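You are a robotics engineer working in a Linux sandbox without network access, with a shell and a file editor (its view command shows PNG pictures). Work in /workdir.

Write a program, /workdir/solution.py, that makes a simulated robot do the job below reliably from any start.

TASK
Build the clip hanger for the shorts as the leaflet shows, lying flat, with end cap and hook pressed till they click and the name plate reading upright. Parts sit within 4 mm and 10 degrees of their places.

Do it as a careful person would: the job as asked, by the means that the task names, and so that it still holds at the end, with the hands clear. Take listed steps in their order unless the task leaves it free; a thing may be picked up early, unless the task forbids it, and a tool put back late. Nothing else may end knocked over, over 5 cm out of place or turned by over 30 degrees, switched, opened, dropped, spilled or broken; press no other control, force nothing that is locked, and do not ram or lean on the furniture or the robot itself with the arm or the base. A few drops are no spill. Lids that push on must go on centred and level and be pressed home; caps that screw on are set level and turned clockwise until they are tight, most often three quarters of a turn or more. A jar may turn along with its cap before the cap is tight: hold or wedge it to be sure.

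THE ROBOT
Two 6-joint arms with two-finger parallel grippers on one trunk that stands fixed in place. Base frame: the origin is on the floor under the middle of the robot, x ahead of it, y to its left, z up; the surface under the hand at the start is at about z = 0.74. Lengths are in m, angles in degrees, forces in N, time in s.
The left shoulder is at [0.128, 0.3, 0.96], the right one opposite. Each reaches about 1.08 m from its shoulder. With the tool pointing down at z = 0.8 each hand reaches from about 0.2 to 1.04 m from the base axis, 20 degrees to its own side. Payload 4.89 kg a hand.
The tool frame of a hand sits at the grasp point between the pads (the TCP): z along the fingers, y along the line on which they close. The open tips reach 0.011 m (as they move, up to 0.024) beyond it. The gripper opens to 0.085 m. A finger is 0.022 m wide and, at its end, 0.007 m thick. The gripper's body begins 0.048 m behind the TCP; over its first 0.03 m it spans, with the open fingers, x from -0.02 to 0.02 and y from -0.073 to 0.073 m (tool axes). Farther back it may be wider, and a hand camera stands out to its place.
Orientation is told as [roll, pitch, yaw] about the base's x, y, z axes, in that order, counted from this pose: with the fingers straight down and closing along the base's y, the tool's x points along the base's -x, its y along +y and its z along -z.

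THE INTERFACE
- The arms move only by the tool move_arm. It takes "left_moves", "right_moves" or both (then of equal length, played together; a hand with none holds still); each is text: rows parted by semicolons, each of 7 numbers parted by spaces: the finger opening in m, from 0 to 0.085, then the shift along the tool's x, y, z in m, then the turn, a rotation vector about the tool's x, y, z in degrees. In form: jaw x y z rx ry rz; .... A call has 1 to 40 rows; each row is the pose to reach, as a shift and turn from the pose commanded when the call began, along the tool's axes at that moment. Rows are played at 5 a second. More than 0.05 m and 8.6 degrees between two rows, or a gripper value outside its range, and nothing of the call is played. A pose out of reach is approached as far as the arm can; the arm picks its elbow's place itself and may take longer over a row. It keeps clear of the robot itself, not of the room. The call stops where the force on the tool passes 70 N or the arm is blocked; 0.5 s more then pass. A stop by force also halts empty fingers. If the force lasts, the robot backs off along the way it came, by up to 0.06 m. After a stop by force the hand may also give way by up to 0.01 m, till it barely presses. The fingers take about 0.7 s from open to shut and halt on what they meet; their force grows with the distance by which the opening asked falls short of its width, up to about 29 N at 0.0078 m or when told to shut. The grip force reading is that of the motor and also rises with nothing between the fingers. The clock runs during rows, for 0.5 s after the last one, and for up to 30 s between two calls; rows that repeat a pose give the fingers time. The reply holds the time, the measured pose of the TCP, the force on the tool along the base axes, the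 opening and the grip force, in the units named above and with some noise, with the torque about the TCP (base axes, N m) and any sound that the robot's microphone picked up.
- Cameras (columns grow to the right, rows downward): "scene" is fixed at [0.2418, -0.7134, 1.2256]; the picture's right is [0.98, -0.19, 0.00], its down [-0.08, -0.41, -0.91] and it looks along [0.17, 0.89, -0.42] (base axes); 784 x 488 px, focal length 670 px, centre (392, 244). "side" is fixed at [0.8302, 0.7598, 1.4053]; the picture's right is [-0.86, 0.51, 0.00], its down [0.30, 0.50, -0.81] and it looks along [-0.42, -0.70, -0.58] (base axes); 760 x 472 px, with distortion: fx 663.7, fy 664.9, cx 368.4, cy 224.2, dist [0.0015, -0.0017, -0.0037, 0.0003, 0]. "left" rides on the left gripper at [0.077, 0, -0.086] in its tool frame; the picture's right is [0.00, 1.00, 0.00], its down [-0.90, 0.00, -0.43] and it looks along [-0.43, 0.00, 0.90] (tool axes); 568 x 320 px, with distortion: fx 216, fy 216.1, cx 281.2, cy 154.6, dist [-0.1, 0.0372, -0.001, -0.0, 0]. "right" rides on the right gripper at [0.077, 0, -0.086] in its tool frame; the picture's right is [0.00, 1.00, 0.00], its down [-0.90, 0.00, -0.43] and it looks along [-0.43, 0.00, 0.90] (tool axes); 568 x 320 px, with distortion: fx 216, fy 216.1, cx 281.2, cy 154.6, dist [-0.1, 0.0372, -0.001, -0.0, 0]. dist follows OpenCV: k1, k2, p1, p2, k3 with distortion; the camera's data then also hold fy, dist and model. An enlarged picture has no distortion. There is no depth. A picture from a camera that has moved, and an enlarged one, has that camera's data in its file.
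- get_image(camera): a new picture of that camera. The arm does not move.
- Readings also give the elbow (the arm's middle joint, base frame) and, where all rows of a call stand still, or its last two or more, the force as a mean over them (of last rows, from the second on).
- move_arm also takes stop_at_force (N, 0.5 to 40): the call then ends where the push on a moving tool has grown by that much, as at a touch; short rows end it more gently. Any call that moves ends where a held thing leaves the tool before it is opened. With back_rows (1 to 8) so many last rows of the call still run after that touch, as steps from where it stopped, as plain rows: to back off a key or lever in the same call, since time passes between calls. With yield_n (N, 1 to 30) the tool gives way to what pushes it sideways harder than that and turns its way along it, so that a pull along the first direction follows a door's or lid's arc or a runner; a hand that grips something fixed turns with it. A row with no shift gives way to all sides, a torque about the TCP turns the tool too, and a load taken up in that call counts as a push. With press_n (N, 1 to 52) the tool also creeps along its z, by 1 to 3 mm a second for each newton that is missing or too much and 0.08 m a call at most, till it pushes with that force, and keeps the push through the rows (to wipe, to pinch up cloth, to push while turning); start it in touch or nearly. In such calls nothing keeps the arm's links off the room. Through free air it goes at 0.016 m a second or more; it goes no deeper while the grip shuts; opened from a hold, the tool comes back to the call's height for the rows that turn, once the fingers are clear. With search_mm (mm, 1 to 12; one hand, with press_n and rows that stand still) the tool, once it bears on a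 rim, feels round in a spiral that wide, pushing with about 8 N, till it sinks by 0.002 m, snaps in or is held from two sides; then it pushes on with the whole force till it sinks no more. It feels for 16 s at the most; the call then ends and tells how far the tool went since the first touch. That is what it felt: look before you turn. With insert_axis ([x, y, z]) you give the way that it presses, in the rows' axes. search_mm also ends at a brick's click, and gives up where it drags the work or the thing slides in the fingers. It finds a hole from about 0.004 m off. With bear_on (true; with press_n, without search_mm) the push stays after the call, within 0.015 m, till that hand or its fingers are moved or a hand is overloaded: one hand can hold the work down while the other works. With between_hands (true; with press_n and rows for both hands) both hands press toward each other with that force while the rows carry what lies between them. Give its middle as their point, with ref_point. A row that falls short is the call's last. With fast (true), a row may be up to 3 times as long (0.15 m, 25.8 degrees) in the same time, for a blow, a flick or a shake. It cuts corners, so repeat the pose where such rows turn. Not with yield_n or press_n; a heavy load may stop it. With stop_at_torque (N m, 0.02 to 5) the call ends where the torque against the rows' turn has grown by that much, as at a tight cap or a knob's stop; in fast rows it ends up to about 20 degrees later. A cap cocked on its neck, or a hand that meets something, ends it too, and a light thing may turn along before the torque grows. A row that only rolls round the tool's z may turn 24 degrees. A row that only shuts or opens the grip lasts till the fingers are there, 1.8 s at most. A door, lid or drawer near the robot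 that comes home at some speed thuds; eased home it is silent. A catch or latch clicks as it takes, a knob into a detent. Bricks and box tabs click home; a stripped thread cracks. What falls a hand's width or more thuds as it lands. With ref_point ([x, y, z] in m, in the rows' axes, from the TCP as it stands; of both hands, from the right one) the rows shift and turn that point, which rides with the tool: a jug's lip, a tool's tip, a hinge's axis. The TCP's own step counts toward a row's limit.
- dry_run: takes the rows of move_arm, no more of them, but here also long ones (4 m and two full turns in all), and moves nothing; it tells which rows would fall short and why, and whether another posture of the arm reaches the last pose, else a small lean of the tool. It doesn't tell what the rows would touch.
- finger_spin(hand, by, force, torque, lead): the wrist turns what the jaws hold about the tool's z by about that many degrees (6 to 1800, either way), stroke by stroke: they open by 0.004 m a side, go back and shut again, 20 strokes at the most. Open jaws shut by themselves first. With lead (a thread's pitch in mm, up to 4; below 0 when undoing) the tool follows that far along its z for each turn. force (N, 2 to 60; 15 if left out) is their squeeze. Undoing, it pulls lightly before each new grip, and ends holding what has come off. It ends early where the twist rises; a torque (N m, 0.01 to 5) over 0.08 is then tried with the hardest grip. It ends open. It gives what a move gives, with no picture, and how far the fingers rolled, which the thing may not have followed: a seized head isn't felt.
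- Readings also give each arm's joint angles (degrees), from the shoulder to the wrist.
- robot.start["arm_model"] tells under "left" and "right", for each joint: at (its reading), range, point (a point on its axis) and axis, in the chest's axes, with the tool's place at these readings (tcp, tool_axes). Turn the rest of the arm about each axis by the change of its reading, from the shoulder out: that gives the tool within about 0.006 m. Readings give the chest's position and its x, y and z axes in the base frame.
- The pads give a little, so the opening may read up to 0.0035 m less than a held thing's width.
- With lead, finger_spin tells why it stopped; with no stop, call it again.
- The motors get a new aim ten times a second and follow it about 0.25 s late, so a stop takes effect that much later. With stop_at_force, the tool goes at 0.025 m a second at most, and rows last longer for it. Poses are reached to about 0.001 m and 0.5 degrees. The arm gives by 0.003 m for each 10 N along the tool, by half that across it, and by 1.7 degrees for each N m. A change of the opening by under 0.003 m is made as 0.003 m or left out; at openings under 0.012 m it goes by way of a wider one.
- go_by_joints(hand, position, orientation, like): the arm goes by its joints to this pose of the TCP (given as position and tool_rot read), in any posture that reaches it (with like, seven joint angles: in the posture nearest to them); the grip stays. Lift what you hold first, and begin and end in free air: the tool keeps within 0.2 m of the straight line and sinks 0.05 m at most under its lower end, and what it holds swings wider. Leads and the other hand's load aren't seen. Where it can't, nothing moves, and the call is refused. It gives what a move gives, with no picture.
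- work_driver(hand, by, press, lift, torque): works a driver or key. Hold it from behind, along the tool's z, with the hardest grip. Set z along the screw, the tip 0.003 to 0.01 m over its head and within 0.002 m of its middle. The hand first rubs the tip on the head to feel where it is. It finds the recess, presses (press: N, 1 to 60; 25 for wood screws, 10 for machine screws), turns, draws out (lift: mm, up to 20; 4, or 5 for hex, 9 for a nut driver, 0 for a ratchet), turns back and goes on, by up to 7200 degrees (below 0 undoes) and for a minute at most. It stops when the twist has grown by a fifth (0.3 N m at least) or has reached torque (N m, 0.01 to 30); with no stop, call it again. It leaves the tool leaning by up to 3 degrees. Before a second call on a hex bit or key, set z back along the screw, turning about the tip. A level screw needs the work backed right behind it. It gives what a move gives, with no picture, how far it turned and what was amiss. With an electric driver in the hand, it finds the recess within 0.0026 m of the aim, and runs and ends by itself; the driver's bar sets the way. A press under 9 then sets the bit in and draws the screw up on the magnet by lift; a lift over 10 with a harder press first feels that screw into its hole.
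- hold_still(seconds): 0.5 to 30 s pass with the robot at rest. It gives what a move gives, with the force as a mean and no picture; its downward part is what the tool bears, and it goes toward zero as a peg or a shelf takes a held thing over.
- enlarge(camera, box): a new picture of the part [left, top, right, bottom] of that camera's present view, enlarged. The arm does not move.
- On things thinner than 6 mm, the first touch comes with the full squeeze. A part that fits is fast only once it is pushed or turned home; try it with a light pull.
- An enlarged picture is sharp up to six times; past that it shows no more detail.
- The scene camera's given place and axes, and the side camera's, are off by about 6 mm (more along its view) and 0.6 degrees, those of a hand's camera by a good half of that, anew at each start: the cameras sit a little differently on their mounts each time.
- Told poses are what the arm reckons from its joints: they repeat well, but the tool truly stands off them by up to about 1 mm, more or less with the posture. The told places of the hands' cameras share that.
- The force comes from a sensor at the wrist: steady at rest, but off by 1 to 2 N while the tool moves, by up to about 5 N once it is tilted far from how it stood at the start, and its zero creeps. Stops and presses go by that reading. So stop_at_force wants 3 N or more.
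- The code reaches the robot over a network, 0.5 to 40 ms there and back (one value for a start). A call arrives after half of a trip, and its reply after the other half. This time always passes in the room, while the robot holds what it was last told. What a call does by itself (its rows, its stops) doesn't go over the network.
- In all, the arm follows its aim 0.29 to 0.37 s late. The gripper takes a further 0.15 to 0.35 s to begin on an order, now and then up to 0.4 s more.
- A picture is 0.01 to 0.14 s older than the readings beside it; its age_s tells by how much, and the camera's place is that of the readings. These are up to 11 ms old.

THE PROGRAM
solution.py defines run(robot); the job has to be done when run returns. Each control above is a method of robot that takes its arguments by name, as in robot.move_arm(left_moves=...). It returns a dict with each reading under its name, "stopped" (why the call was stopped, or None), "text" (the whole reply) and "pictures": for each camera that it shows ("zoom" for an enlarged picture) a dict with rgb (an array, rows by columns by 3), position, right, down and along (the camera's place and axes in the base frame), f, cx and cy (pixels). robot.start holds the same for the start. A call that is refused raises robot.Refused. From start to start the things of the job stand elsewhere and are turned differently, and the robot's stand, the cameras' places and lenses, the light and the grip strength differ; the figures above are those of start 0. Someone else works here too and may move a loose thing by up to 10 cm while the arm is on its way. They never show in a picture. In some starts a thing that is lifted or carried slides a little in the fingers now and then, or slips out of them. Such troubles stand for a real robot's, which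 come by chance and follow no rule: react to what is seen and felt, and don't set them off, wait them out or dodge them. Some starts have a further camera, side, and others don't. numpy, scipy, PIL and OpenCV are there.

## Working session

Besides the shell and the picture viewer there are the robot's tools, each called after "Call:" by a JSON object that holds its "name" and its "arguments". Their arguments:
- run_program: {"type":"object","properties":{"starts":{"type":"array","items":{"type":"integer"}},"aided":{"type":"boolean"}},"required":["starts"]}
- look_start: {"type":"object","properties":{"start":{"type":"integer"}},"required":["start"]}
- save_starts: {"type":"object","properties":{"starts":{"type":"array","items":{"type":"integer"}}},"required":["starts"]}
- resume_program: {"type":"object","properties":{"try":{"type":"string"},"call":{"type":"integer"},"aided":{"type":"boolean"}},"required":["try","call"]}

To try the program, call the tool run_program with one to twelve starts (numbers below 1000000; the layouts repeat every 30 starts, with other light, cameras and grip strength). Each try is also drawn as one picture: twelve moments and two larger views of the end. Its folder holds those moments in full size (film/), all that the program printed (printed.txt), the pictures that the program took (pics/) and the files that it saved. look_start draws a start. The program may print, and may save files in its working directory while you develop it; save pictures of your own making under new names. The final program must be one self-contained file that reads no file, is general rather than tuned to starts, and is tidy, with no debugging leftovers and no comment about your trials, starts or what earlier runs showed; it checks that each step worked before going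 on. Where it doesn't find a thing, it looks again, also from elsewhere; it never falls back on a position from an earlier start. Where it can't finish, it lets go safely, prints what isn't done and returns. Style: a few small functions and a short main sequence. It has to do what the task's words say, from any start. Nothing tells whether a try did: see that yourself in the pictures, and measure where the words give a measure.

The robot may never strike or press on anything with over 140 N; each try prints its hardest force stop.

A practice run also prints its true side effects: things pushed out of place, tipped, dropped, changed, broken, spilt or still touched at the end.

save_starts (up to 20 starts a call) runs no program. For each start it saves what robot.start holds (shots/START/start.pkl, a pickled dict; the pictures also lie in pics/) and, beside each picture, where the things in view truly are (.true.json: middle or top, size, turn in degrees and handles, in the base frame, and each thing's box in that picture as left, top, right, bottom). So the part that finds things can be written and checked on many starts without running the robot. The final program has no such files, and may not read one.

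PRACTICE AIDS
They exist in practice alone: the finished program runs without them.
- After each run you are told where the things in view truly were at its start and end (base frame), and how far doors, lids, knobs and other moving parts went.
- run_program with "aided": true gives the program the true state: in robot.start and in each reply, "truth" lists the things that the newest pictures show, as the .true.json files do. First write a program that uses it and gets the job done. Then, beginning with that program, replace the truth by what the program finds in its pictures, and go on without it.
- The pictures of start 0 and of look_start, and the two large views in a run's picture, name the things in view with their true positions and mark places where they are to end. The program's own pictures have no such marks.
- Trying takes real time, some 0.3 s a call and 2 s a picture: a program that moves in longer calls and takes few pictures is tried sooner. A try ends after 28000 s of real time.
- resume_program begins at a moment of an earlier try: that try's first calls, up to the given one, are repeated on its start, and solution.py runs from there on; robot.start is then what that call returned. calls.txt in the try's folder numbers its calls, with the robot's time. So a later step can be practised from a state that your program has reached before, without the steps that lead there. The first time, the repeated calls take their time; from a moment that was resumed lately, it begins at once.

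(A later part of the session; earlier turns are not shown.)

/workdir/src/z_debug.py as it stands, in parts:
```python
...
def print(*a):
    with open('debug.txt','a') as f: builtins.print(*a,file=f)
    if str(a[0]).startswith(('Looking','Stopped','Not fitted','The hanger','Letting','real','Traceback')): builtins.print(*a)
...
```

```bash
cd /workdir; grep -v "^   survey" runs/024_start15/debug.txt | cut -c1-240 | sed -n 1,150p
```

```text
left mount [-2.44, -3.57, -10.35, 0.06, -0.28, -0.04] mat [676.0, -68.0, 746.44, -0.03, 0.0, 0.0]
right mount [-2.08, 0.19, 3.67, 0.12, 0.03, -0.16] mat [676.0, -68.0, 745.74, -0.02, 0.0, 0.0]
survey  t=49/32
set_in sleeve t=69/64
  find frame (right) pic 17 sc 0.89 ag 1.00 [689.5 -69.2 753.7  -0.   -0.   -0. ] 0.93 | true [690. -70. 754.] yaw -90.0 tilt 90 z [746. 762.] | seat err 
  find sleeve (right) pic 18 sc 0.91 ag 1.00 [567.  -39.6 753.7  90.   -0.    0. ] 1.00 | true [567. -40. 754.] yaw 180.0 tilt 90 z [746. 762.] | seat err 
      t94 right [567.  -39.6 748.7  90.   -0.    0. ] err [-0.43 -0.22  0.16  0.03 -0.1  -0.1 ] F [-0.8 -0.3 -0.9] w 26.4  
      t96 right [567.  -39.6 748.7  90.   -0.    0. ] err [-0.5  -0.14  0.06  0.13  0.3   0.1 ] F [-0.7 -0.9 -0.5] w 15.1  
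      t102 right [649.5 -69.7 755.8  90.    0.   -0. ] err [ 0.02 -0.44 -0.1   0.11 -0.1   0.  ] F [-0.1  0.   0. ] w 15.1  
      t103 right [649.5 -69.7 748.3  90.    0.   -0. ] err [ 0.25 -0.04  0.4   0.21  0.3   0.  ] F [-1.   0.5  0. ] w 15.1  stopped in row 4 (right hand): the force on the tool changed by as muc
  find sleeve (right) pic 19 sc 0.92 ag 1.00 [649.3 -68.8 753.7  90.1  -0.   -0. ] 1.00 | true [649. -69. 754.] yaw -179.0 tilt 90 z [746. 762.] | seat err [0.4 0.2 0.1]
set_in right clip t=110/64
  find frame (right) pic 20 sc 0.90 ag 1.00 [689.6 -69.4 753.7   0.   -0.   -0. ] 0.96 | true [690. -70. 754.] yaw -90.0 tilt 90 z [746. 762.] | seat err 
  find right clip (right) pic 21 sc 0.97 ag 0.76 [ 666.8 -352.1  753.7   14.4   -0.     0. ] 0.97 | true [ 666. -352.  754.] yaw -76.0 tilt 0 z [746. 762.] | seat err 
      t121 right [ 650.3 -356.4  748.7   14.4   -0.     0. ] err [ 0.14  0.25 -0.04 -0.05 -0.2  -0.  ] F [-1.1  0.4 -0.3] w 31.9  
      t122 right [ 650.3 -356.4  748.7   14.4   -0.     0. ] err [ 0.14  0.25 -0.04 -0.05 -0.2  -0.  ] F [-0.9  0.1 -0.5] w 22.1  
      t129 right [ 622.8 -192.4  755.7    0.    -0.    -0. ] err [-0.2   0.05  0.   -0.   -0.2   0.1 ] F [-0.3  0.6 -0.5] w 22.1  
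      t131 right [ 622.8 -192.4  748.2    0.    -0.    -0. ] err [-0.23 -0.46  0.7  -0.1   0.1  -0.4 ] F [-0.5 -0.6  0.4] w 22.1  
  find right clip (right) pic 22 sc 0.97 ag 0.72 [ 639.2 -192.5  753.7   -0.    -0.     0. ] 0.97 | true [ 639. -193.  754.] yaw -90.0 tilt 0 z [746. 762.] | seat err [-0.4 -0.1 -0. ]
set_in left clip t=135/64
  find frame (left) pic 23 sc 0.94 ag 1.00 [690.1 -69.7 754.4  -0.    0.   -0. ] 0.98 | true [690. -70. 754.] yaw -90.0 tilt 90 z [746. 762.] | seat err 
  find left clip (left) pic 24 sc 0.95 ag 0.68 [777.3 271.3 754.4 -94.6  -0.    0. ] 0.70 | true [777. 271. 754.] yaw 175.0 tilt 12 z [740. 768.] | seat err 
      t154 left [778.6 288.2 749.4 -94.6  -0.    0. ] err [ 0.43 -0.45 -0.13  0.07 -0.2  -0.1 ] F [-0.7 -0.1  0.4] w 31.6  
      t156 left [778.6 288.2 749.4 -94.6  -0.    0. ] err [ 0.43 -0.49 -0.03  0.07 -0.2  -0.2 ] F [-0.7 -0.2  0.6] w 22.1  
      t164 left [623.6  53.3 756.4  -0.    0.   -0. ] err [-0.42  0.34 -0.6  -0.17 -0.    0.3 ] F [0.3 0.  0.6] w 22.1  
      t165 left [623.6  53.3 748.9  -0.    0.   -0. ] err [-0.18  0.24  6.6  -0.17 -0.1   0.3 ] F [ 0.4 -0.7  1.3] w 22.1  stopped in row 3 (left hand): the force on the tool changed by as much
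  find left clip (left) pic 25 sc 0.97 ag 0.66 [643.4  53.8 754.4  -0.2   0.   -0. ] 0.94 | true [643.  53. 754.] yaw -90.0 tilt 0 z [746. 762.] | seat err [ 3.2  0.5 -0.2]
Looking again: the left clip is off its place
survey  t=139/174
set_in left clip t=188/183
  find frame (left) pic 30 sc 0.98 ag 1.00 [690.  -69.5 754.4  -0.1  -0.   -0. ] 0.97 | true [690. -70. 754.] yaw -90.0 tilt 90 z [746. 762.] | seat err 
  find left clip (left) pic 31 sc 0.98 ag 0.69 [643.5  53.6 754.4  -0.2   0.    0. ] 0.99 | true [643.  53. 754.] yaw -90.0 tilt 0 z [746. 762.] | seat err 
      t216 left [626.5  53.6 749.4  -0.2   0.    0. ] err [ 0.09  0.1  -0.23 -0.1   0.1  -0.2 ] F [-0.1  0.   0.6] w 32.4  
      t218 left [626.5  53.6 749.4  -0.2   0.    0. ] err [ 0.05  0.2  -0.23 -0.1   0.2  -0.2 ] F [0.4 0.2 0.7] w 22.1  
      t219 left [623.2  53.6 750.2  -0.1  -0.   -0. ] err [-0.21  0.13 -0.5   0.25  0.    0.1 ] F [ 0.4 -0.1  0.5] w 22.1  
      t220 left [623.2  53.6 748.7  -0.1  -0.   -0. ] err [-0.21 -0.07  0.4   0.25  0.    0.1 ] F [ 0.1 -0.3  0.9] w 22.1  
  find left clip (left) pic 32 sc 0.97 ag 0.69 [640.   54.  754.4  -0.2   0.    0. ] 0.94 | true [640.  54. 754.] yaw -90.0 tilt 0 z [746. 762.] | seat err [-0.2  0.4 -0.2]
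lay_aside cube t=204/224
  find cube (right) pic 33 sc 0.94 ag 1.00 [ 660.  -309.8  753.7   90.    -0.    -0. ] 1.00 | true [ 660. -310.  754.] yaw -90.0 tilt 90 z [746. 762.] | seat err 
      t239 right [ 664.8 -309.8  748.7   -0.    -0.     0. ] err [ 0.04 -0.08 -0.04  0.03  0.1  -0.2 ] F [-0.6 -0.1 -0.4] w 26.0  
      t240 right [ 664.8 -309.8  748.7   -0.    -0.     0. ] err [ 0.04 -0.08 -0.04  0.03  0.1  -0.2 ] F [-0.5 -0.3  0.1] w 16.1  
      t247 right [ 725.9 -312.9  756.7  -90.     0.     0. ] err [-0.5  0.   0.2 -0.   0.1  0. ] F [-1.   0.4 -0.4] w 16.1  
      t248 right [ 725.9 -312.9  748.2  -90.     0.     0. ] err [-0.5  0.   0.3 -0.   0.1  0. ] F [-0.8  0.7 -0.6] w 16.1  
thread rod t=251/229
  find frame (right) pic 35 sc 0.97 ag 1.00 [689.6 -69.7 753.7  -0.   -0.    0. ] 0.97 | true [690. -70. 754.] yaw -90.0 tilt 90 z [746. 762.] | seat err 
  find sleeve (right) pic 36 sc 0.90 ag 1.00 [649.2 -68.2 753.7  90.1  -0.   -0. ] 0.96 | true [649. -69. 754.] yaw -179.0 tilt 90 z [746. 762.] | seat err [1.5 0.4 0.1]
  find right clip (right) pic 37 sc 0.97 ag 0.71 [ 639.  -192.8  753.7   -0.    -0.     0. ] 0.97 | true [ 639. -193.  754.] yaw -90.0 tilt 0 z [746. 762.] | seat err [-0.6 -0.1  0. ]
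  find left clip (right) pic 38 sc 0.96 ag 0.72 [639.5  54.  753.7   0.2  -0.    0. ] 0.97 | true [640.  54. 754.] yaw -90.0 tilt 0 z [746. 762.] | seat err [-0.1  0.7  0.2]
  find rod (right) pic 39 sc 0.81 ag 0.91 [512.1 -89.5 758.7  90.1   0.   -0. ] 0.81 [512.1 -88.6 759.2  90.    0.2  -0.6] 0.83 | true [512. -89. 759.] yaw -180.0 tilt 90 z [752. 766.] | seat err 
      t277 right [ 512.2 -136.5  753.2   90.1    0.    -0. ] err [-0.12 -0.49 -0.44 -0.05 -0.   -0.1 ] F [-0.8  1.  -0.4] w 22.1  
      t279 right [ 512.2 -136.5  753.2   90.1    0.    -0. ] err [-0.12 -0.49 -0.34 -0.05 -0.   -0.1 ] F [-1.3  0.9 -0.5] w 5.6  
      t288 left [669.6  74.3 776.4  -0.   -0.    0. ] err [-0.52 -0.54 -0.44  0.12  0.    0.1 ] F [-1.1  0.3  0.4] w 0.0  
      t290 left [669.6  74.3 764.7  -0.   -0.    0. ] err [-0.12  0.41  0.16  0.12  0.    0.2 ] F [-0.9 -0.1  0.5] w 0.0  
      t292 left [669.6  74.4 764.8   0.   -0.    0.1] err [-0.09  0.34 -2.69  0.08  0.    0.04] F [-4.1  1.4 11.1] w 0.0  
      t295 right [ 649.5 -445.3  747.9   90.    -0.    -0. ] err [ 0.03 -0.39  0.2   0.02  0.   -0.1 ] F [-1.1  0.6 -1.4] w 5.6  
      t306 right [ 649.5 -241.3  747.9   90.    -0.    -0. ] err [ 0.23  0.18 -0.1   0.02  0.   -0.1 ] F [-0.6  0.4 -0.6] w 5.6  
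      t312 right [ 649.5 -357.7  748.2   90.    -0.    -0. ] err [ 0.3  -0.03 -0.14  0.02 -0.2   0.2 ] F [-0.9  0.5 -0.3] w 24.0  
      t314 right [ 649.5 -357.7  748.2   90.    -0.    -0. ] err [ 0.3   0.17 -0.04 -0.08 -0.2   0.2 ] F [-0.3  0.5 -0.2] w 13.9  
      t321 right [ 649.5 -240.7  748.2   90.    -0.    -0. ] err [-0.37  0.04 -0.14 -0.08  0.2  -0.2 ] F [-0.7 -2.   2.3] w 13.9  
      t322 right [ 649.5 -234.7  748.2   90.    -0.    -0. ] err [-1.47 -0.16 -0.04 -0.08  0.2  -0.2 ] F [-1.5 -4.   2.3] w 13.9  
press_cap end cap t=326/327
  find frame (left) pic 41 sc 0.95 ag 1.00 [689.9 -69.9 754.4  -0.1  -0.   -0. ] 0.95 | true [690. -70. 754.] yaw -90.0 tilt 90 z [746. 762.] | seat err 
  find end cap (left) pic 42 sc 0.94 ag 0.63 [572.6 179.6 753.2  89.8  -0.   -0. ] 0.79 | true [572. 179. 753.] yaw 90.0 tilt 90 z [746. 759.] | seat err 
      t343 left [572.6 183.6 748.4  89.8  -0.   -0. ] err [ 0.23 -0.09 -0.34 -0.28  0.    0.  ] F [-1.  0.  0.] w 25.6  
      t344 left [572.6 183.6 748.4  89.8  -0.   -0. ] err [ 0.23 -0.09 -0.34  0.22  0.    0.  ] F [-0.9 -0.2  0.1] w 15.6  
      t351 right [ 649.5 -258.8  775.7   89.9    0.    -0. ] err [ 0.42 -0.75 -0.14 -0.17 -0.2   0.2 ] F [-1.1  0.5 -0.6] w 0.0  
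      t353 right [ 649.5 -258.8  748.9   89.9    0.    -0. ] err [-0.36 -0.58 -0.24  0.23 -0.   -0.1 ] F [-1.3  0.7 -0.4] w 0.0  
      t355 right [ 649.5 -252.8  748.9   89.9    0.    -0. ] err [ 0.54 -0.36 -0.24  0.23 -0.   -0.1 ] F [ 0.  -0.4 -0.3] w 0.0  
      t358 left [650.3 113.9 749.3  89.9   0.   -0. ] err [-0.29  0.12  0.1   0.13 -0.    0.  ] F [-0.3  0.1  0.2] w 15.6  
      t361 left [650.3 101.9 749.3  89.9   0.   -0. ] err [-0.29  0.2   0.2   0.13 -0.    0.  ] F [-0.6  0.5  0. ] w 15.6  
      t362 left [650.3  98.9 749.3  89.9   0.   -0. ] err [ 0.11 -0.41 -0.3  -0.37 -0.    0.  ] F [-0.1  0.5 -0.6] w 15.6  
      t364 left [650.3  96.9 749.3  89.9   0.   -0. ] err [ 0.05 -0.02 -0.4  -0.37 -0.1   0.  ] F [-0.5  2.2 -0.7] w 15.6  
      t365 left [650.3  94.9 749.3  89.9   0.   -0. ] err [ 1.64 -0.22 -0.5  -0.37 -0.3   0.  ] F [-0.6  4.8 -0.1] w 15.6  
      t366 left [650.3  92.9 749.3  89.9   0.   -0. ] err [ 2.38 -0.22 -0.7  -0.37 -0.4   0.  ] F [-0.9  8.1 -0.6] w 15.6  
      t367 left [650.3  90.9 749.3  89.9   0.   -0. ] err [ 3.86 -0.76 -0.8  -0.37 -0.6  -0.1 ] F [-1.3 10.6 -0.6] w 15.6  
      t369 left [650.3  88.9 749.3  89.9   0.   -0. ] err [ 4.1  -0.37 -0.6  -0.37 -0.7  -0.1 ] F [-1.6 12.6 -0.5] w 15.6 snap 
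      t370 left [650.3  94.9 749.3  89.9   0.   -0. ] err [ 0.53  0.48 -0.4  -0.37 -0.3   0.  ] F [-0.2  2.8 -1.1] w 15.6  
set_in cube t=375/373
  find frame (right) pic 43 sc 0.93 ag 1.00 [689.5 -71.3 753.7  -0.3  -0.   -0. ] 0.94 | true [690. -72. 754.] yaw -90.0 tilt 90 z [746. 762.] | seat err 
  find cube (right) pic 44 sc 0.94 ag 1.00 [ 726.2 -307.5  753.7   89.8   -0.    -0. ] 1.00 | true [ 726. -308.  754.] yaw 180.0 tilt 90 z [746. 762.] | seat err 
      t394 right [ 726.1 -312.   748.7  -90.2    0.     0. ] err [ 0.02 -0.19  0.36  0.24 -0.1  -0.1 ] F [-1.2  0.4 -0.3] w 26.4  
      t396 right [ 726.1 -312.   748.7  -90.2    0.     0. ] err [ 0.02 -0.19  0.26  0.24 -0.1  -0.1 ] F [-0.9  0.3 -0.4] w 16.1  
      t403 right [753.5 -71.6 756.   -0.3  -0.   -0. ] err [ 0.67  0.19  0.3   0.17  0.1  -0.1 ] F [-0.1  0.2 -0.4] w 16.1  
      t405 right [753.5 -71.6 748.5  -0.3  -0.   -0. ] err [ 0.37  0.29  0.7   0.17  0.1  -0.1 ] F [-1.9  0.   1.6] w 16.1  
  find cube (right) pic 46 sc 0.87 ag 1.00 [749.8 -71.1 753.7  89.7   0.   -0. ] 1.00 | true [750. -72. 754.] yaw -90.0 tilt 90 z [746. 762.] | seat err [0.8 0.5 0. ]
press_hook hook t=411/379
  find frame (left) pic 48 sc 0.95 ag 1.00 [690.2 -71.1 754.4  -0.3  -0.    0. ] 0.97 | true [690. -72. 754.] yaw -90.0 tilt 90 z [746. 762.] | seat err 
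  find cube (left) pic 49 sc 0.90 ag 1.00 [750.  -70.9 754.4  89.6  -0.    0. ] 1.00 | true [750. -72. 754.] yaw -90.0 tilt 90 z [746. 762.] | seat err [ 0.2  0.5 -0.1]
  find hook (left) pic 51 sc 0.89 ag 1.00 [783.6 170.5 756.4   0.1   0.    0. ] 0.89 [783.6 170.5 756.6   0.    0.1   0.3] 0.88 | true [785. 170. 756.] yaw -90.0 tilt 90 z [751. 761.] | seat err 
      t433 left [775.8 170.5 751.9   0.1  10.    0. ] err [-0.1   0.18 -0.08 -0.05  0.1   0.01] F [-1.5  0.4  0.7] w 20.4  
      t435 left [775.8 170.5 751.9   0.1  10.    0. ] err [-0.02  0.18  0.03 -0.05  0.1   0.01] F [-1.8  0.2  1. ] w 4.8  
Looking again: the left hand did not get where it should: out of reach
      t444 left [775.8 170.5 759.9   0.1  10.    0. ] err [ 1.1  -0.26  0.64 -0.05  0.1  -0.09] F [-1.1  0.   0.1] w 4.8  
      t446 left [775.8 170.5 751.4   0.1  10.    0. ] err [ 0.41  0.34  0.71 -0.05  0.   -0.09] F [-1.2 -0.4  0.5] w 4.8  
survey  t=416/452
press_hook hook t=467/462
  find frame (left) pic 57 sc 0.95 ag 1.00 [690.2 -71.2 754.4  -0.3   0.    0. ] 0.98 | true [690. -72. 754.] yaw -90.0 tilt 90 z [746. 762.] | seat err 
  find cube (left) pic 58 sc 0.89 ag 1.00 [750.  -71.  754.4  90.   -0.   -0. ] 1.00 | true [750. -72. 754.] yaw -90.0 tilt 90 z [746. 762.] | seat err [  0.3   0.6 -89.7]
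Looking again: the cube is off its place
survey  t=477/490
set_in cube t=504/499
  find frame (right) pic 64 sc 0.93 ag 1.00 [690.1 -71.4 753.7  -0.3  -0.   -0. ] 0.95 | true [690. -72. 754.] yaw -90.0 tilt 90 z [746. 762.] | seat err 
  find cube (right) pic 65 sc 0.90 ag 1.00 [749.8 -71.1 753.7  89.9   0.   -0. ] 1.00 | true [750. -72. 754.] yaw -90.0 tilt 90 z [746. 762.] | seat err 
      t522 right [754.3 -71.1 748.7  -0.1  -0.   -0. ] err [-0.07 -0.3   0.26  0.11  0.1   0.  ] F [-1.   0.5  0.1] w 25.6  
      t524 right [754.3 -71.1 748.7  -0.1  -0.   -0. ] err [-0.07 -0.3   0.26  0.11  0.1   0.  ] F [-1.3  0.5 -0.3] w 16.1  
      t526 right [754.1 -71.6 750.   -0.3  -0.   -0. ] err [ 0.09  0.54 -0.2  -0.24  0.1   0.  ] F [-1.2  0.2 -0.2] w 16.1  
      t527 right [754.1 -71.6 748.5  -0.3  -0.   -0. ] err [ 0.09  0.54  0.5  -0.24  0.1   0.  ] F [-0.6  0.9 -0.2] w 16.1  
  find cube (right) pic 67 sc 0.89 ag 1.00 [749.8 -70.7 753.7  89.4  -0.   -0. ] 1.00 | true [750. -71. 754.] yaw -91.0 tilt 90 z [746. 762.] | seat err [ 0.1  0.9 -0.4]
press_hook hook t=533/499
  find frame (left) pic 69 sc 0.95 ag 1.00 [690.2 -71.3 754.4  -0.3  -0.   -0. ] 0.97 | true [690. -72. 754.] yaw -90.0 tilt 90 z [746. 762.] | seat err 
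  find cube (left) pic 70 sc 0.89 ag 1.00 [750.2 -70.7 754.4  89.4  -0.    0. ] 1.00 | true [750. -71. 754.] yaw -91.0 tilt 90 z [746. 762.] | seat err [ 0.5  0.9 -0.3]
  find hook (left) pic 72 sc 0.90 ag 1.00 [784.9 171.2 756.4   0.5  -0.    0. ] 0.77 [784.7 171.2 757.5   0.3   0.2   0.4] 0.84 | true [786. 170. 756.] yaw -90.0 tilt 90 z [751. 761.] | seat err 
      t553 left [777.1 171.1 751.9   0.5  10.    0. ] err [ 0.07 -0.18 -0.46 -0.1   0.1   0.02] F [-1.6  0.   0.5] w 20.8  
      t555 left [777.1 171.1 751.9   0.5  10.    0. ] err [ 0.1  -0.18 -0.36 -0.1   0.    0.02] F [-2.  -0.1  0.4] w 4.8  
Looking again: the left hand did not get where it should: out of reach
      t565 left [777.1 171.1 759.9   0.5  10.    0. ] err [-0.69 -0.44 -0.19  0.3   0.1  -0.15] F [-0.9  0.1  0.2] w 4.8  
      t566 left [777.1 171.1 751.4   0.5  10.    0. ] err [-0.58 -0.44  0.34  0.3   0.1  -0.15] F [-1.7  0.   0.6] w 4.8  stopped in row 4 (left hand): the force on the tool changed by as much
survey  t=537/573
press_hook hook t=588/583
  find frame (left) pic 78 sc 0.96 ag 1.00 [690.3 -71.4 754.4  -0.3  -0.    0. ] 0.89 | true [690. -72. 754.] yaw -90.0 tilt 90 z [746. 762.] | seat err 
  find cube (left) pic 79 sc 0.90 ag 1.00 [750.1 -70.8 754.4  89.4  -0.    0. ] 1.00 | true [750. -71. 754.] yaw -91.0 tilt 90 z [746. 762.] | seat err [  0.3   1.  -90.3]
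Looking again: the cube is off its place
survey  t=597/610
set_in cube t=625/620
  find frame (right) pic 85 sc 0.94 ag 1.00 [689.9 -71.2 753.7  -0.3  -0.    0. ] 0.97 | true [690. -72. 754.] yaw -90.0 tilt 90 z [746. 762.] | seat err 
  find cube (right) pic 86 sc 0.87 ag 1.00 [749.6 -71.  753.7  89.6  -0.   -0. ] 1.00 | true [750. -71. 754.] yaw -91.0 tilt 90 z [746. 762.] | seat err 
      t643 right [754.1 -71.  748.7  -0.4  -0.    0. ] err [-0.21  0.4  -0.04 -0.09 -0.2  -0.  ] F [-0.8  0.3 -0.6] w 26.0  
      t644 right [754.1 -71.  748.7  -0.4  -0.    0. ] err [-0.3   0.34 -0.14 -0.09  0.   -0.4 ] F [-0.5 -0.1 -0.5] w 16.1  
      t645 right [753.6 -71.6 749.6  -0.3  -0.    0. ] err [-0.13  0.29  0.4   0.17  0.1   0.1 ] F [-0.9 -0.2 -0.7] w 16.1  
      t646 right [753.6 -71.6 748.1  -0.3  -0.    0. ] err [ 0.67 -0.1   0.7   0.17  0.1   0.1 ] F [-0.3  0.4  0. ] w 16.1  stopped in row 2 (right hand): the force on the tool changed by as muc
  find cube (right) pic 88 sc 0.87 ag 1.00 [749.8 -71.5 753.7  89.7   0.   -0. ] 1.00 | true [750. -72. 754.] yaw -90.0 tilt 90 z [746. 762.] | seat err [ 0.4  0.  -0. ]
press_hook hook t=653/620
  find frame (left) pic 90 sc 0.95 ag 1.00 [690.3 -71.2 754.4  -0.3   0.    0. ] 0.98 | true [690. -72. 754.] yaw -90.0 tilt 90 z [746. 762.] | seat err 
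  find cube (left) pic 91 sc 0.89 ag 1.00 [749.6 -71.1 754.4  89.8  -0.   -0. ] 1.00 | true [750. -72. 754.] yaw -90.0 tilt 90 z [746. 762.] | seat err [ -0.2   0.4 -89.9]
Looking again: the cube is off its place
survey  t=657/670
set_in cube t=684/679
  find frame (right) pic 97 sc 0.93 ag 1.00 [689.8 -71.3 753.7  -0.3  -0.    0. ] 0.96 | true [690. -72. 754.] yaw -90.0 tilt 90 z [746. 762.] | seat err 
  find cube (right) pic 98 sc 0.87 ag 1.00 [749.4 -71.5 753.7  89.9  -0.    0. ] 1.00 | true [750. -72. 754.] yaw -90.0 tilt 90 z [746. 762.] | seat err 
      t700 right [753.9 -71.6 748.7  -0.1   0.    0. ] err [-0.55 -0.49 -0.04  0.13  0.1  -0.1 ] F [-1.  -0.3 -0.3] w 26.0  
      t702 right [753.9 -71.6 748.7  -0.1   0.    0. ] err [-0.45 -0.49  0.06  0.13  0.1  -0.1 ] F [-1.1 -0.6 -0.4] w 16.1  
      t703 right [753.4 -71.6 749.8  -0.3  -0.    0. ] err [ 0.06 -0.41 -1.    0.27  0.1  -0.1 ] F [-1.2 -0.5 -0.5] w 16.1  
      t704 right [753.4 -71.6 748.3  -0.3  -0.    0. ] err [-0.4  -0.11  0.5   0.27  0.   -0.1 ] F [ 0.7 -1.5  1.9] w 16.1  
  find cube (right) pic 100 sc 0.91 ag 1.00 [749.  -71.8 753.7  89.6  -0.   -0. ] 1.00 | true [749. -72. 754.] yaw -90.0 tilt 90 z [746. 762.] | seat err [-0.3 -0.2 -0.1]
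press_hook hook t=710/679
  find frame (left) pic 102 sc 0.95 ag 1.00 [690.3 -71.  754.4  -0.3  -0.    0. ] 0.97 | true [690. -72. 754.] yaw -90.0 tilt 90 z [746. 762.] | seat err 
  find cube (left) pic 103 sc 0.88 ag 1.00 [749.4 -71.7 754.4  89.5   0.   -0. ] 1.00 | true [749. -72. 754.] yaw -90.0 tilt 90 z [746. 762.] | seat err [-0.4 -0.4 -0.2]
  find hook (left) pic 105 sc 0.91 ag 1.00 [785.3 171.3 756.4   1.2   0.    0. ] 0.87 [785.3 171.3 756.6   1.2   0.2   0.7] 0.86 | true [786. 170. 756.] yaw -89.0 tilt 90 z [751. 761.] | seat err 
      t731 left [777.5 171.1 751.9   1.2  10.    0. ] err [ 0.07  0.02 -0.35  0.06  0.2   0.09] F [-1.4  0.1  0.4] w 21.1  
      t733 left [777.5 171.1 751.9   1.2  10.    0. ] err [ 0.07  0.02 -0.35  0.06  0.2   0.09] F [-1.3 -0.1  0.4] w 4.8  
```

```bash
cd /workdir; ls runs/024_start15; grep -n -i "short\|reach" runs/024_start15/calls.txt | cut -c1-400 | head -20; sed -n 1,5p runs/024_start15/calls.txt | cut -c1-300; python3 - <<'E'
import pickle,glob,json,numpy as np
s=pickle.load(open(sorted(glob.glob('shots/*/start.pkl'))[0],'rb'))
print(s['arm_model']); print(s['chest position'])
E
ls shots; grep -h "truly" -m1 runs/*/printed.txt | head -2
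```

```text
calls.txt
debug.txt
film
film.png
log.pkl
pics
printed.txt
solution.py
1 2.8 s move_arm
2 5.9 s move_arm
3 5.9 s enlarge
4 9.4 s move_arm
5 12.9 s move_arm
{'left': {'at': [-29.62, -10.87, 0.0, 111.62, 100.71, 90.02, -29.69], 'range': [[-170.0, 170.0], [-95.0, 112.0], [0.0, 0.0], [2.0, 164.0], [-66.0, 273.0], [-170.0, 170.0], [-175.0, 175.0]], 'point': [[0.06, 0.42, 0.0], [0.1282, 0.3, 0.0], [0.1282, 0.3, 0.0], [-0.0062, 0.3743, 0.4174], [0.3286, 0.5647, 0.3443], [0.3913, 0.4543, 0.3443], [0.4782, 0.5037, 0.2442]], 'axis': [[0.0, 0.0, -1.0], [-0.4943, 0.8693, 0.0], [0.0, 0.0, 0.0], [-0.4943, 0.8693, 0.0], [0.4943, -0.8693, 0.0], [0.8693, 0.4943, -0.0005], [0.0006, 0.0, 1.0]], 'slides': [False, False, False, False, False, False, False], 'tcp': [0.4781, 0.5037, 0.1022], 'tool_axes': [[-1.0, 0.0012, 0.0006], [0.0012, 1.0, 0.0], [-0.0006, 0.0, -1.0]]}, 'right': {'at': [29.58, 24.21, 0.0, 81.76, 106.02, 90.02, 29.55], 'range': [[-170.0, 170.0], [-95.0, 112.0], [0.0, 0.0], [2.0, 164.0], [-66.0, 273.0], [-170.0, 170.0], [-175.0, 175.0]], 'point': [[0.06, -0.42, 0.0], [-0.0081, -0.3, 0.0], [-0.0081, -0.3, 0.0], [0.2081, -0.3279, 0.3876], [0.5359, -0.1418, 0.2798], [0.4732, -0.0314, 0.2798], [0.5602, 0.018, 0.1798]], 'axis': [[0.0, 0.0, 1.0], [-0.4937, 0.8697, 0.0], [0.0, 0.0, 0.0], [-0.4937, 0.8697, 0.0], [0.4937, -0.8697, 0.0], [-0.8697, -0.4937, -0.0008], [0.0009, 0.0001, -1.0]], 'slides': [False, False, False, False, False, False, False], 'tcp': [0.5603, 0.018, 0.0378], 'tool_axes': [[-1.0, -0.0006, -0.0009], [-0.0006, 1.0, 0.0001], [0.0009, 0.0001, -1.0]]}}
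[-0.0, 0.0001, 0.9599]
0
1
10
11
12
13
14
15
16
17
18
19
2
3
4
5
6
7
8
9
```

```bash
cd /workdir; python3 - <<'E'
import json,glob,numpy as np
for s in range(20):
    f=glob.glob(f'shots/{s}/**/*.true.json',recursive=True)
    T={}
    for g in f:
        d=json.load(open(g))
        d=d if isinstance(d,list) else d.get('things',d)
        for t in d:
            T[(t['name'],round(t['centre'][1],2))]=t
    fr=[t for t in T.values() if t['name']=='wooden hanger frame'][0]
    c=np.array(fr['centre'])*1000
    print(s,c[:2],fr['yaw'],[(t['name'][:5],(np.array(t['centre'])*1000-c)[:2].round().tolist(),t['tilt']) for t in T.values() if t['name'] in('waistband clip','name plate')], [(t['name'],t['centre']) for t in T.values() if 'short' in t['name']])
E
```

```text
0 [440.  80.] -90.0 [('waist', [-67.0, 208.0], 0), ('waist', [-214.0, -155.0], 0), ('name ', [137.0, -295.0], 0)] []
1 [490. -20.] -90.0 [('waist', [-57.0, 331.0], 0), ('waist', [-101.0, -357.0], 8), ('name ', [49.0, -313.0], 0)] []
2 [490.  30.] -90.0 [('waist', [-185.0, 275.0], 0), ('waist', [169.0, -189.0], 0), ('name ', [-14.0, -189.0], 0)] []
3 [490.  30.] -90.0 [('waist', [160.0, 137.0], 0), ('waist', [23.0, -229.0], 0), ('name ', [17.0, -335.0], 0)] []
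4 [590. -70.] -90.0 [('waist', [53.0, 331.0], 0), ('waist', [143.0, -129.0], 0), ('name ', [103.0, -272.0], 0)] []
5 [440. -20.] -90.0 [('waist', [159.0, 313.0], 0), ('waist', [84.0, -209.0], 0), ('name ', [162.0, -158.0], 0)] []
6 [490. -70.] -90.0 [('waist', [68.0, 323.0], 0), ('waist', [105.0, -189.0], 0), ('name ', [175.0, -179.0], 0)] []
7 [440.  30.] -90.0 [('waist', [100.0, 122.0], 0), ('waist', [-171.0, -301.0], 0), ('name ', [-88.0, -198.0], 0)] []
8 [490.  30.] -90.0 [('waist', [-169.0, 215.0], 0), ('waist', [28.0, -293.0], 0), ('name ', [153.0, -204.0], 0)] []
9 [440. -20.] -90.0 [('waist', [110.0, 303.0], 0), ('waist', [107.0, 13.0], 0), ('name ', [-96.0, -220.0], 0)] []
10 [490. -20.] -90.0 [('waist', [-116.0, 356.0], 8), ('waist', [-21.0, -184.0], 0), ('name ', [62.0, -212.0], 0)] []Traceback (most recent call last):
  File "<stdin>", line 10, in <module>
IndexError: list index out of range
```

```bash
cd /workdir; ls runs/024_start15/pics | wc -l; python3 - <<'E'
import pickle,numpy as np,cv2
L=pickle.load(open('runs/024_start15/log.pkl','rb'))
ims=[]
for i in (47,50,59,71,80,92):
    p=L['pics'][i][0]; im=p['rgb']; print(i,im.shape,p['f'],np.round(p['position'],3))
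    h=400; ims.append(cv2.resize(im,(int(im.shape[1]*h/im.shape[0]),h)))
W=max(sum(i.shape[1] for i in ims[:3]),sum(i.shape[1] for i in ims[3:]))
rows=[np.hstack(r) for r in (ims[:3],ims[3:])]
rows=[np.pad(r,((0,0),(0,W-r.shape[1]),(0,0))) for r in rows]
cv2.imwrite('pics/cube15.png',np.vstack(rows)[...,::-1])
E
```

```text
284
47 (319, 568, 3) 786.6 [ 0.784 -0.11   0.91 ]
50 (319, 568, 3) 898.0 [ 0.732 -0.071  0.915]
59 (319, 568, 3) 898.0 [ 0.732 -0.07   0.915]
71 (319, 568, 3) 898.0 [ 0.731 -0.072  0.915]
80 (319, 568, 3) 909.7 [ 0.732 -0.072  0.916]
92 (319, 568, 3) 898.0 [ 0.732 -0.071  0.916]
```

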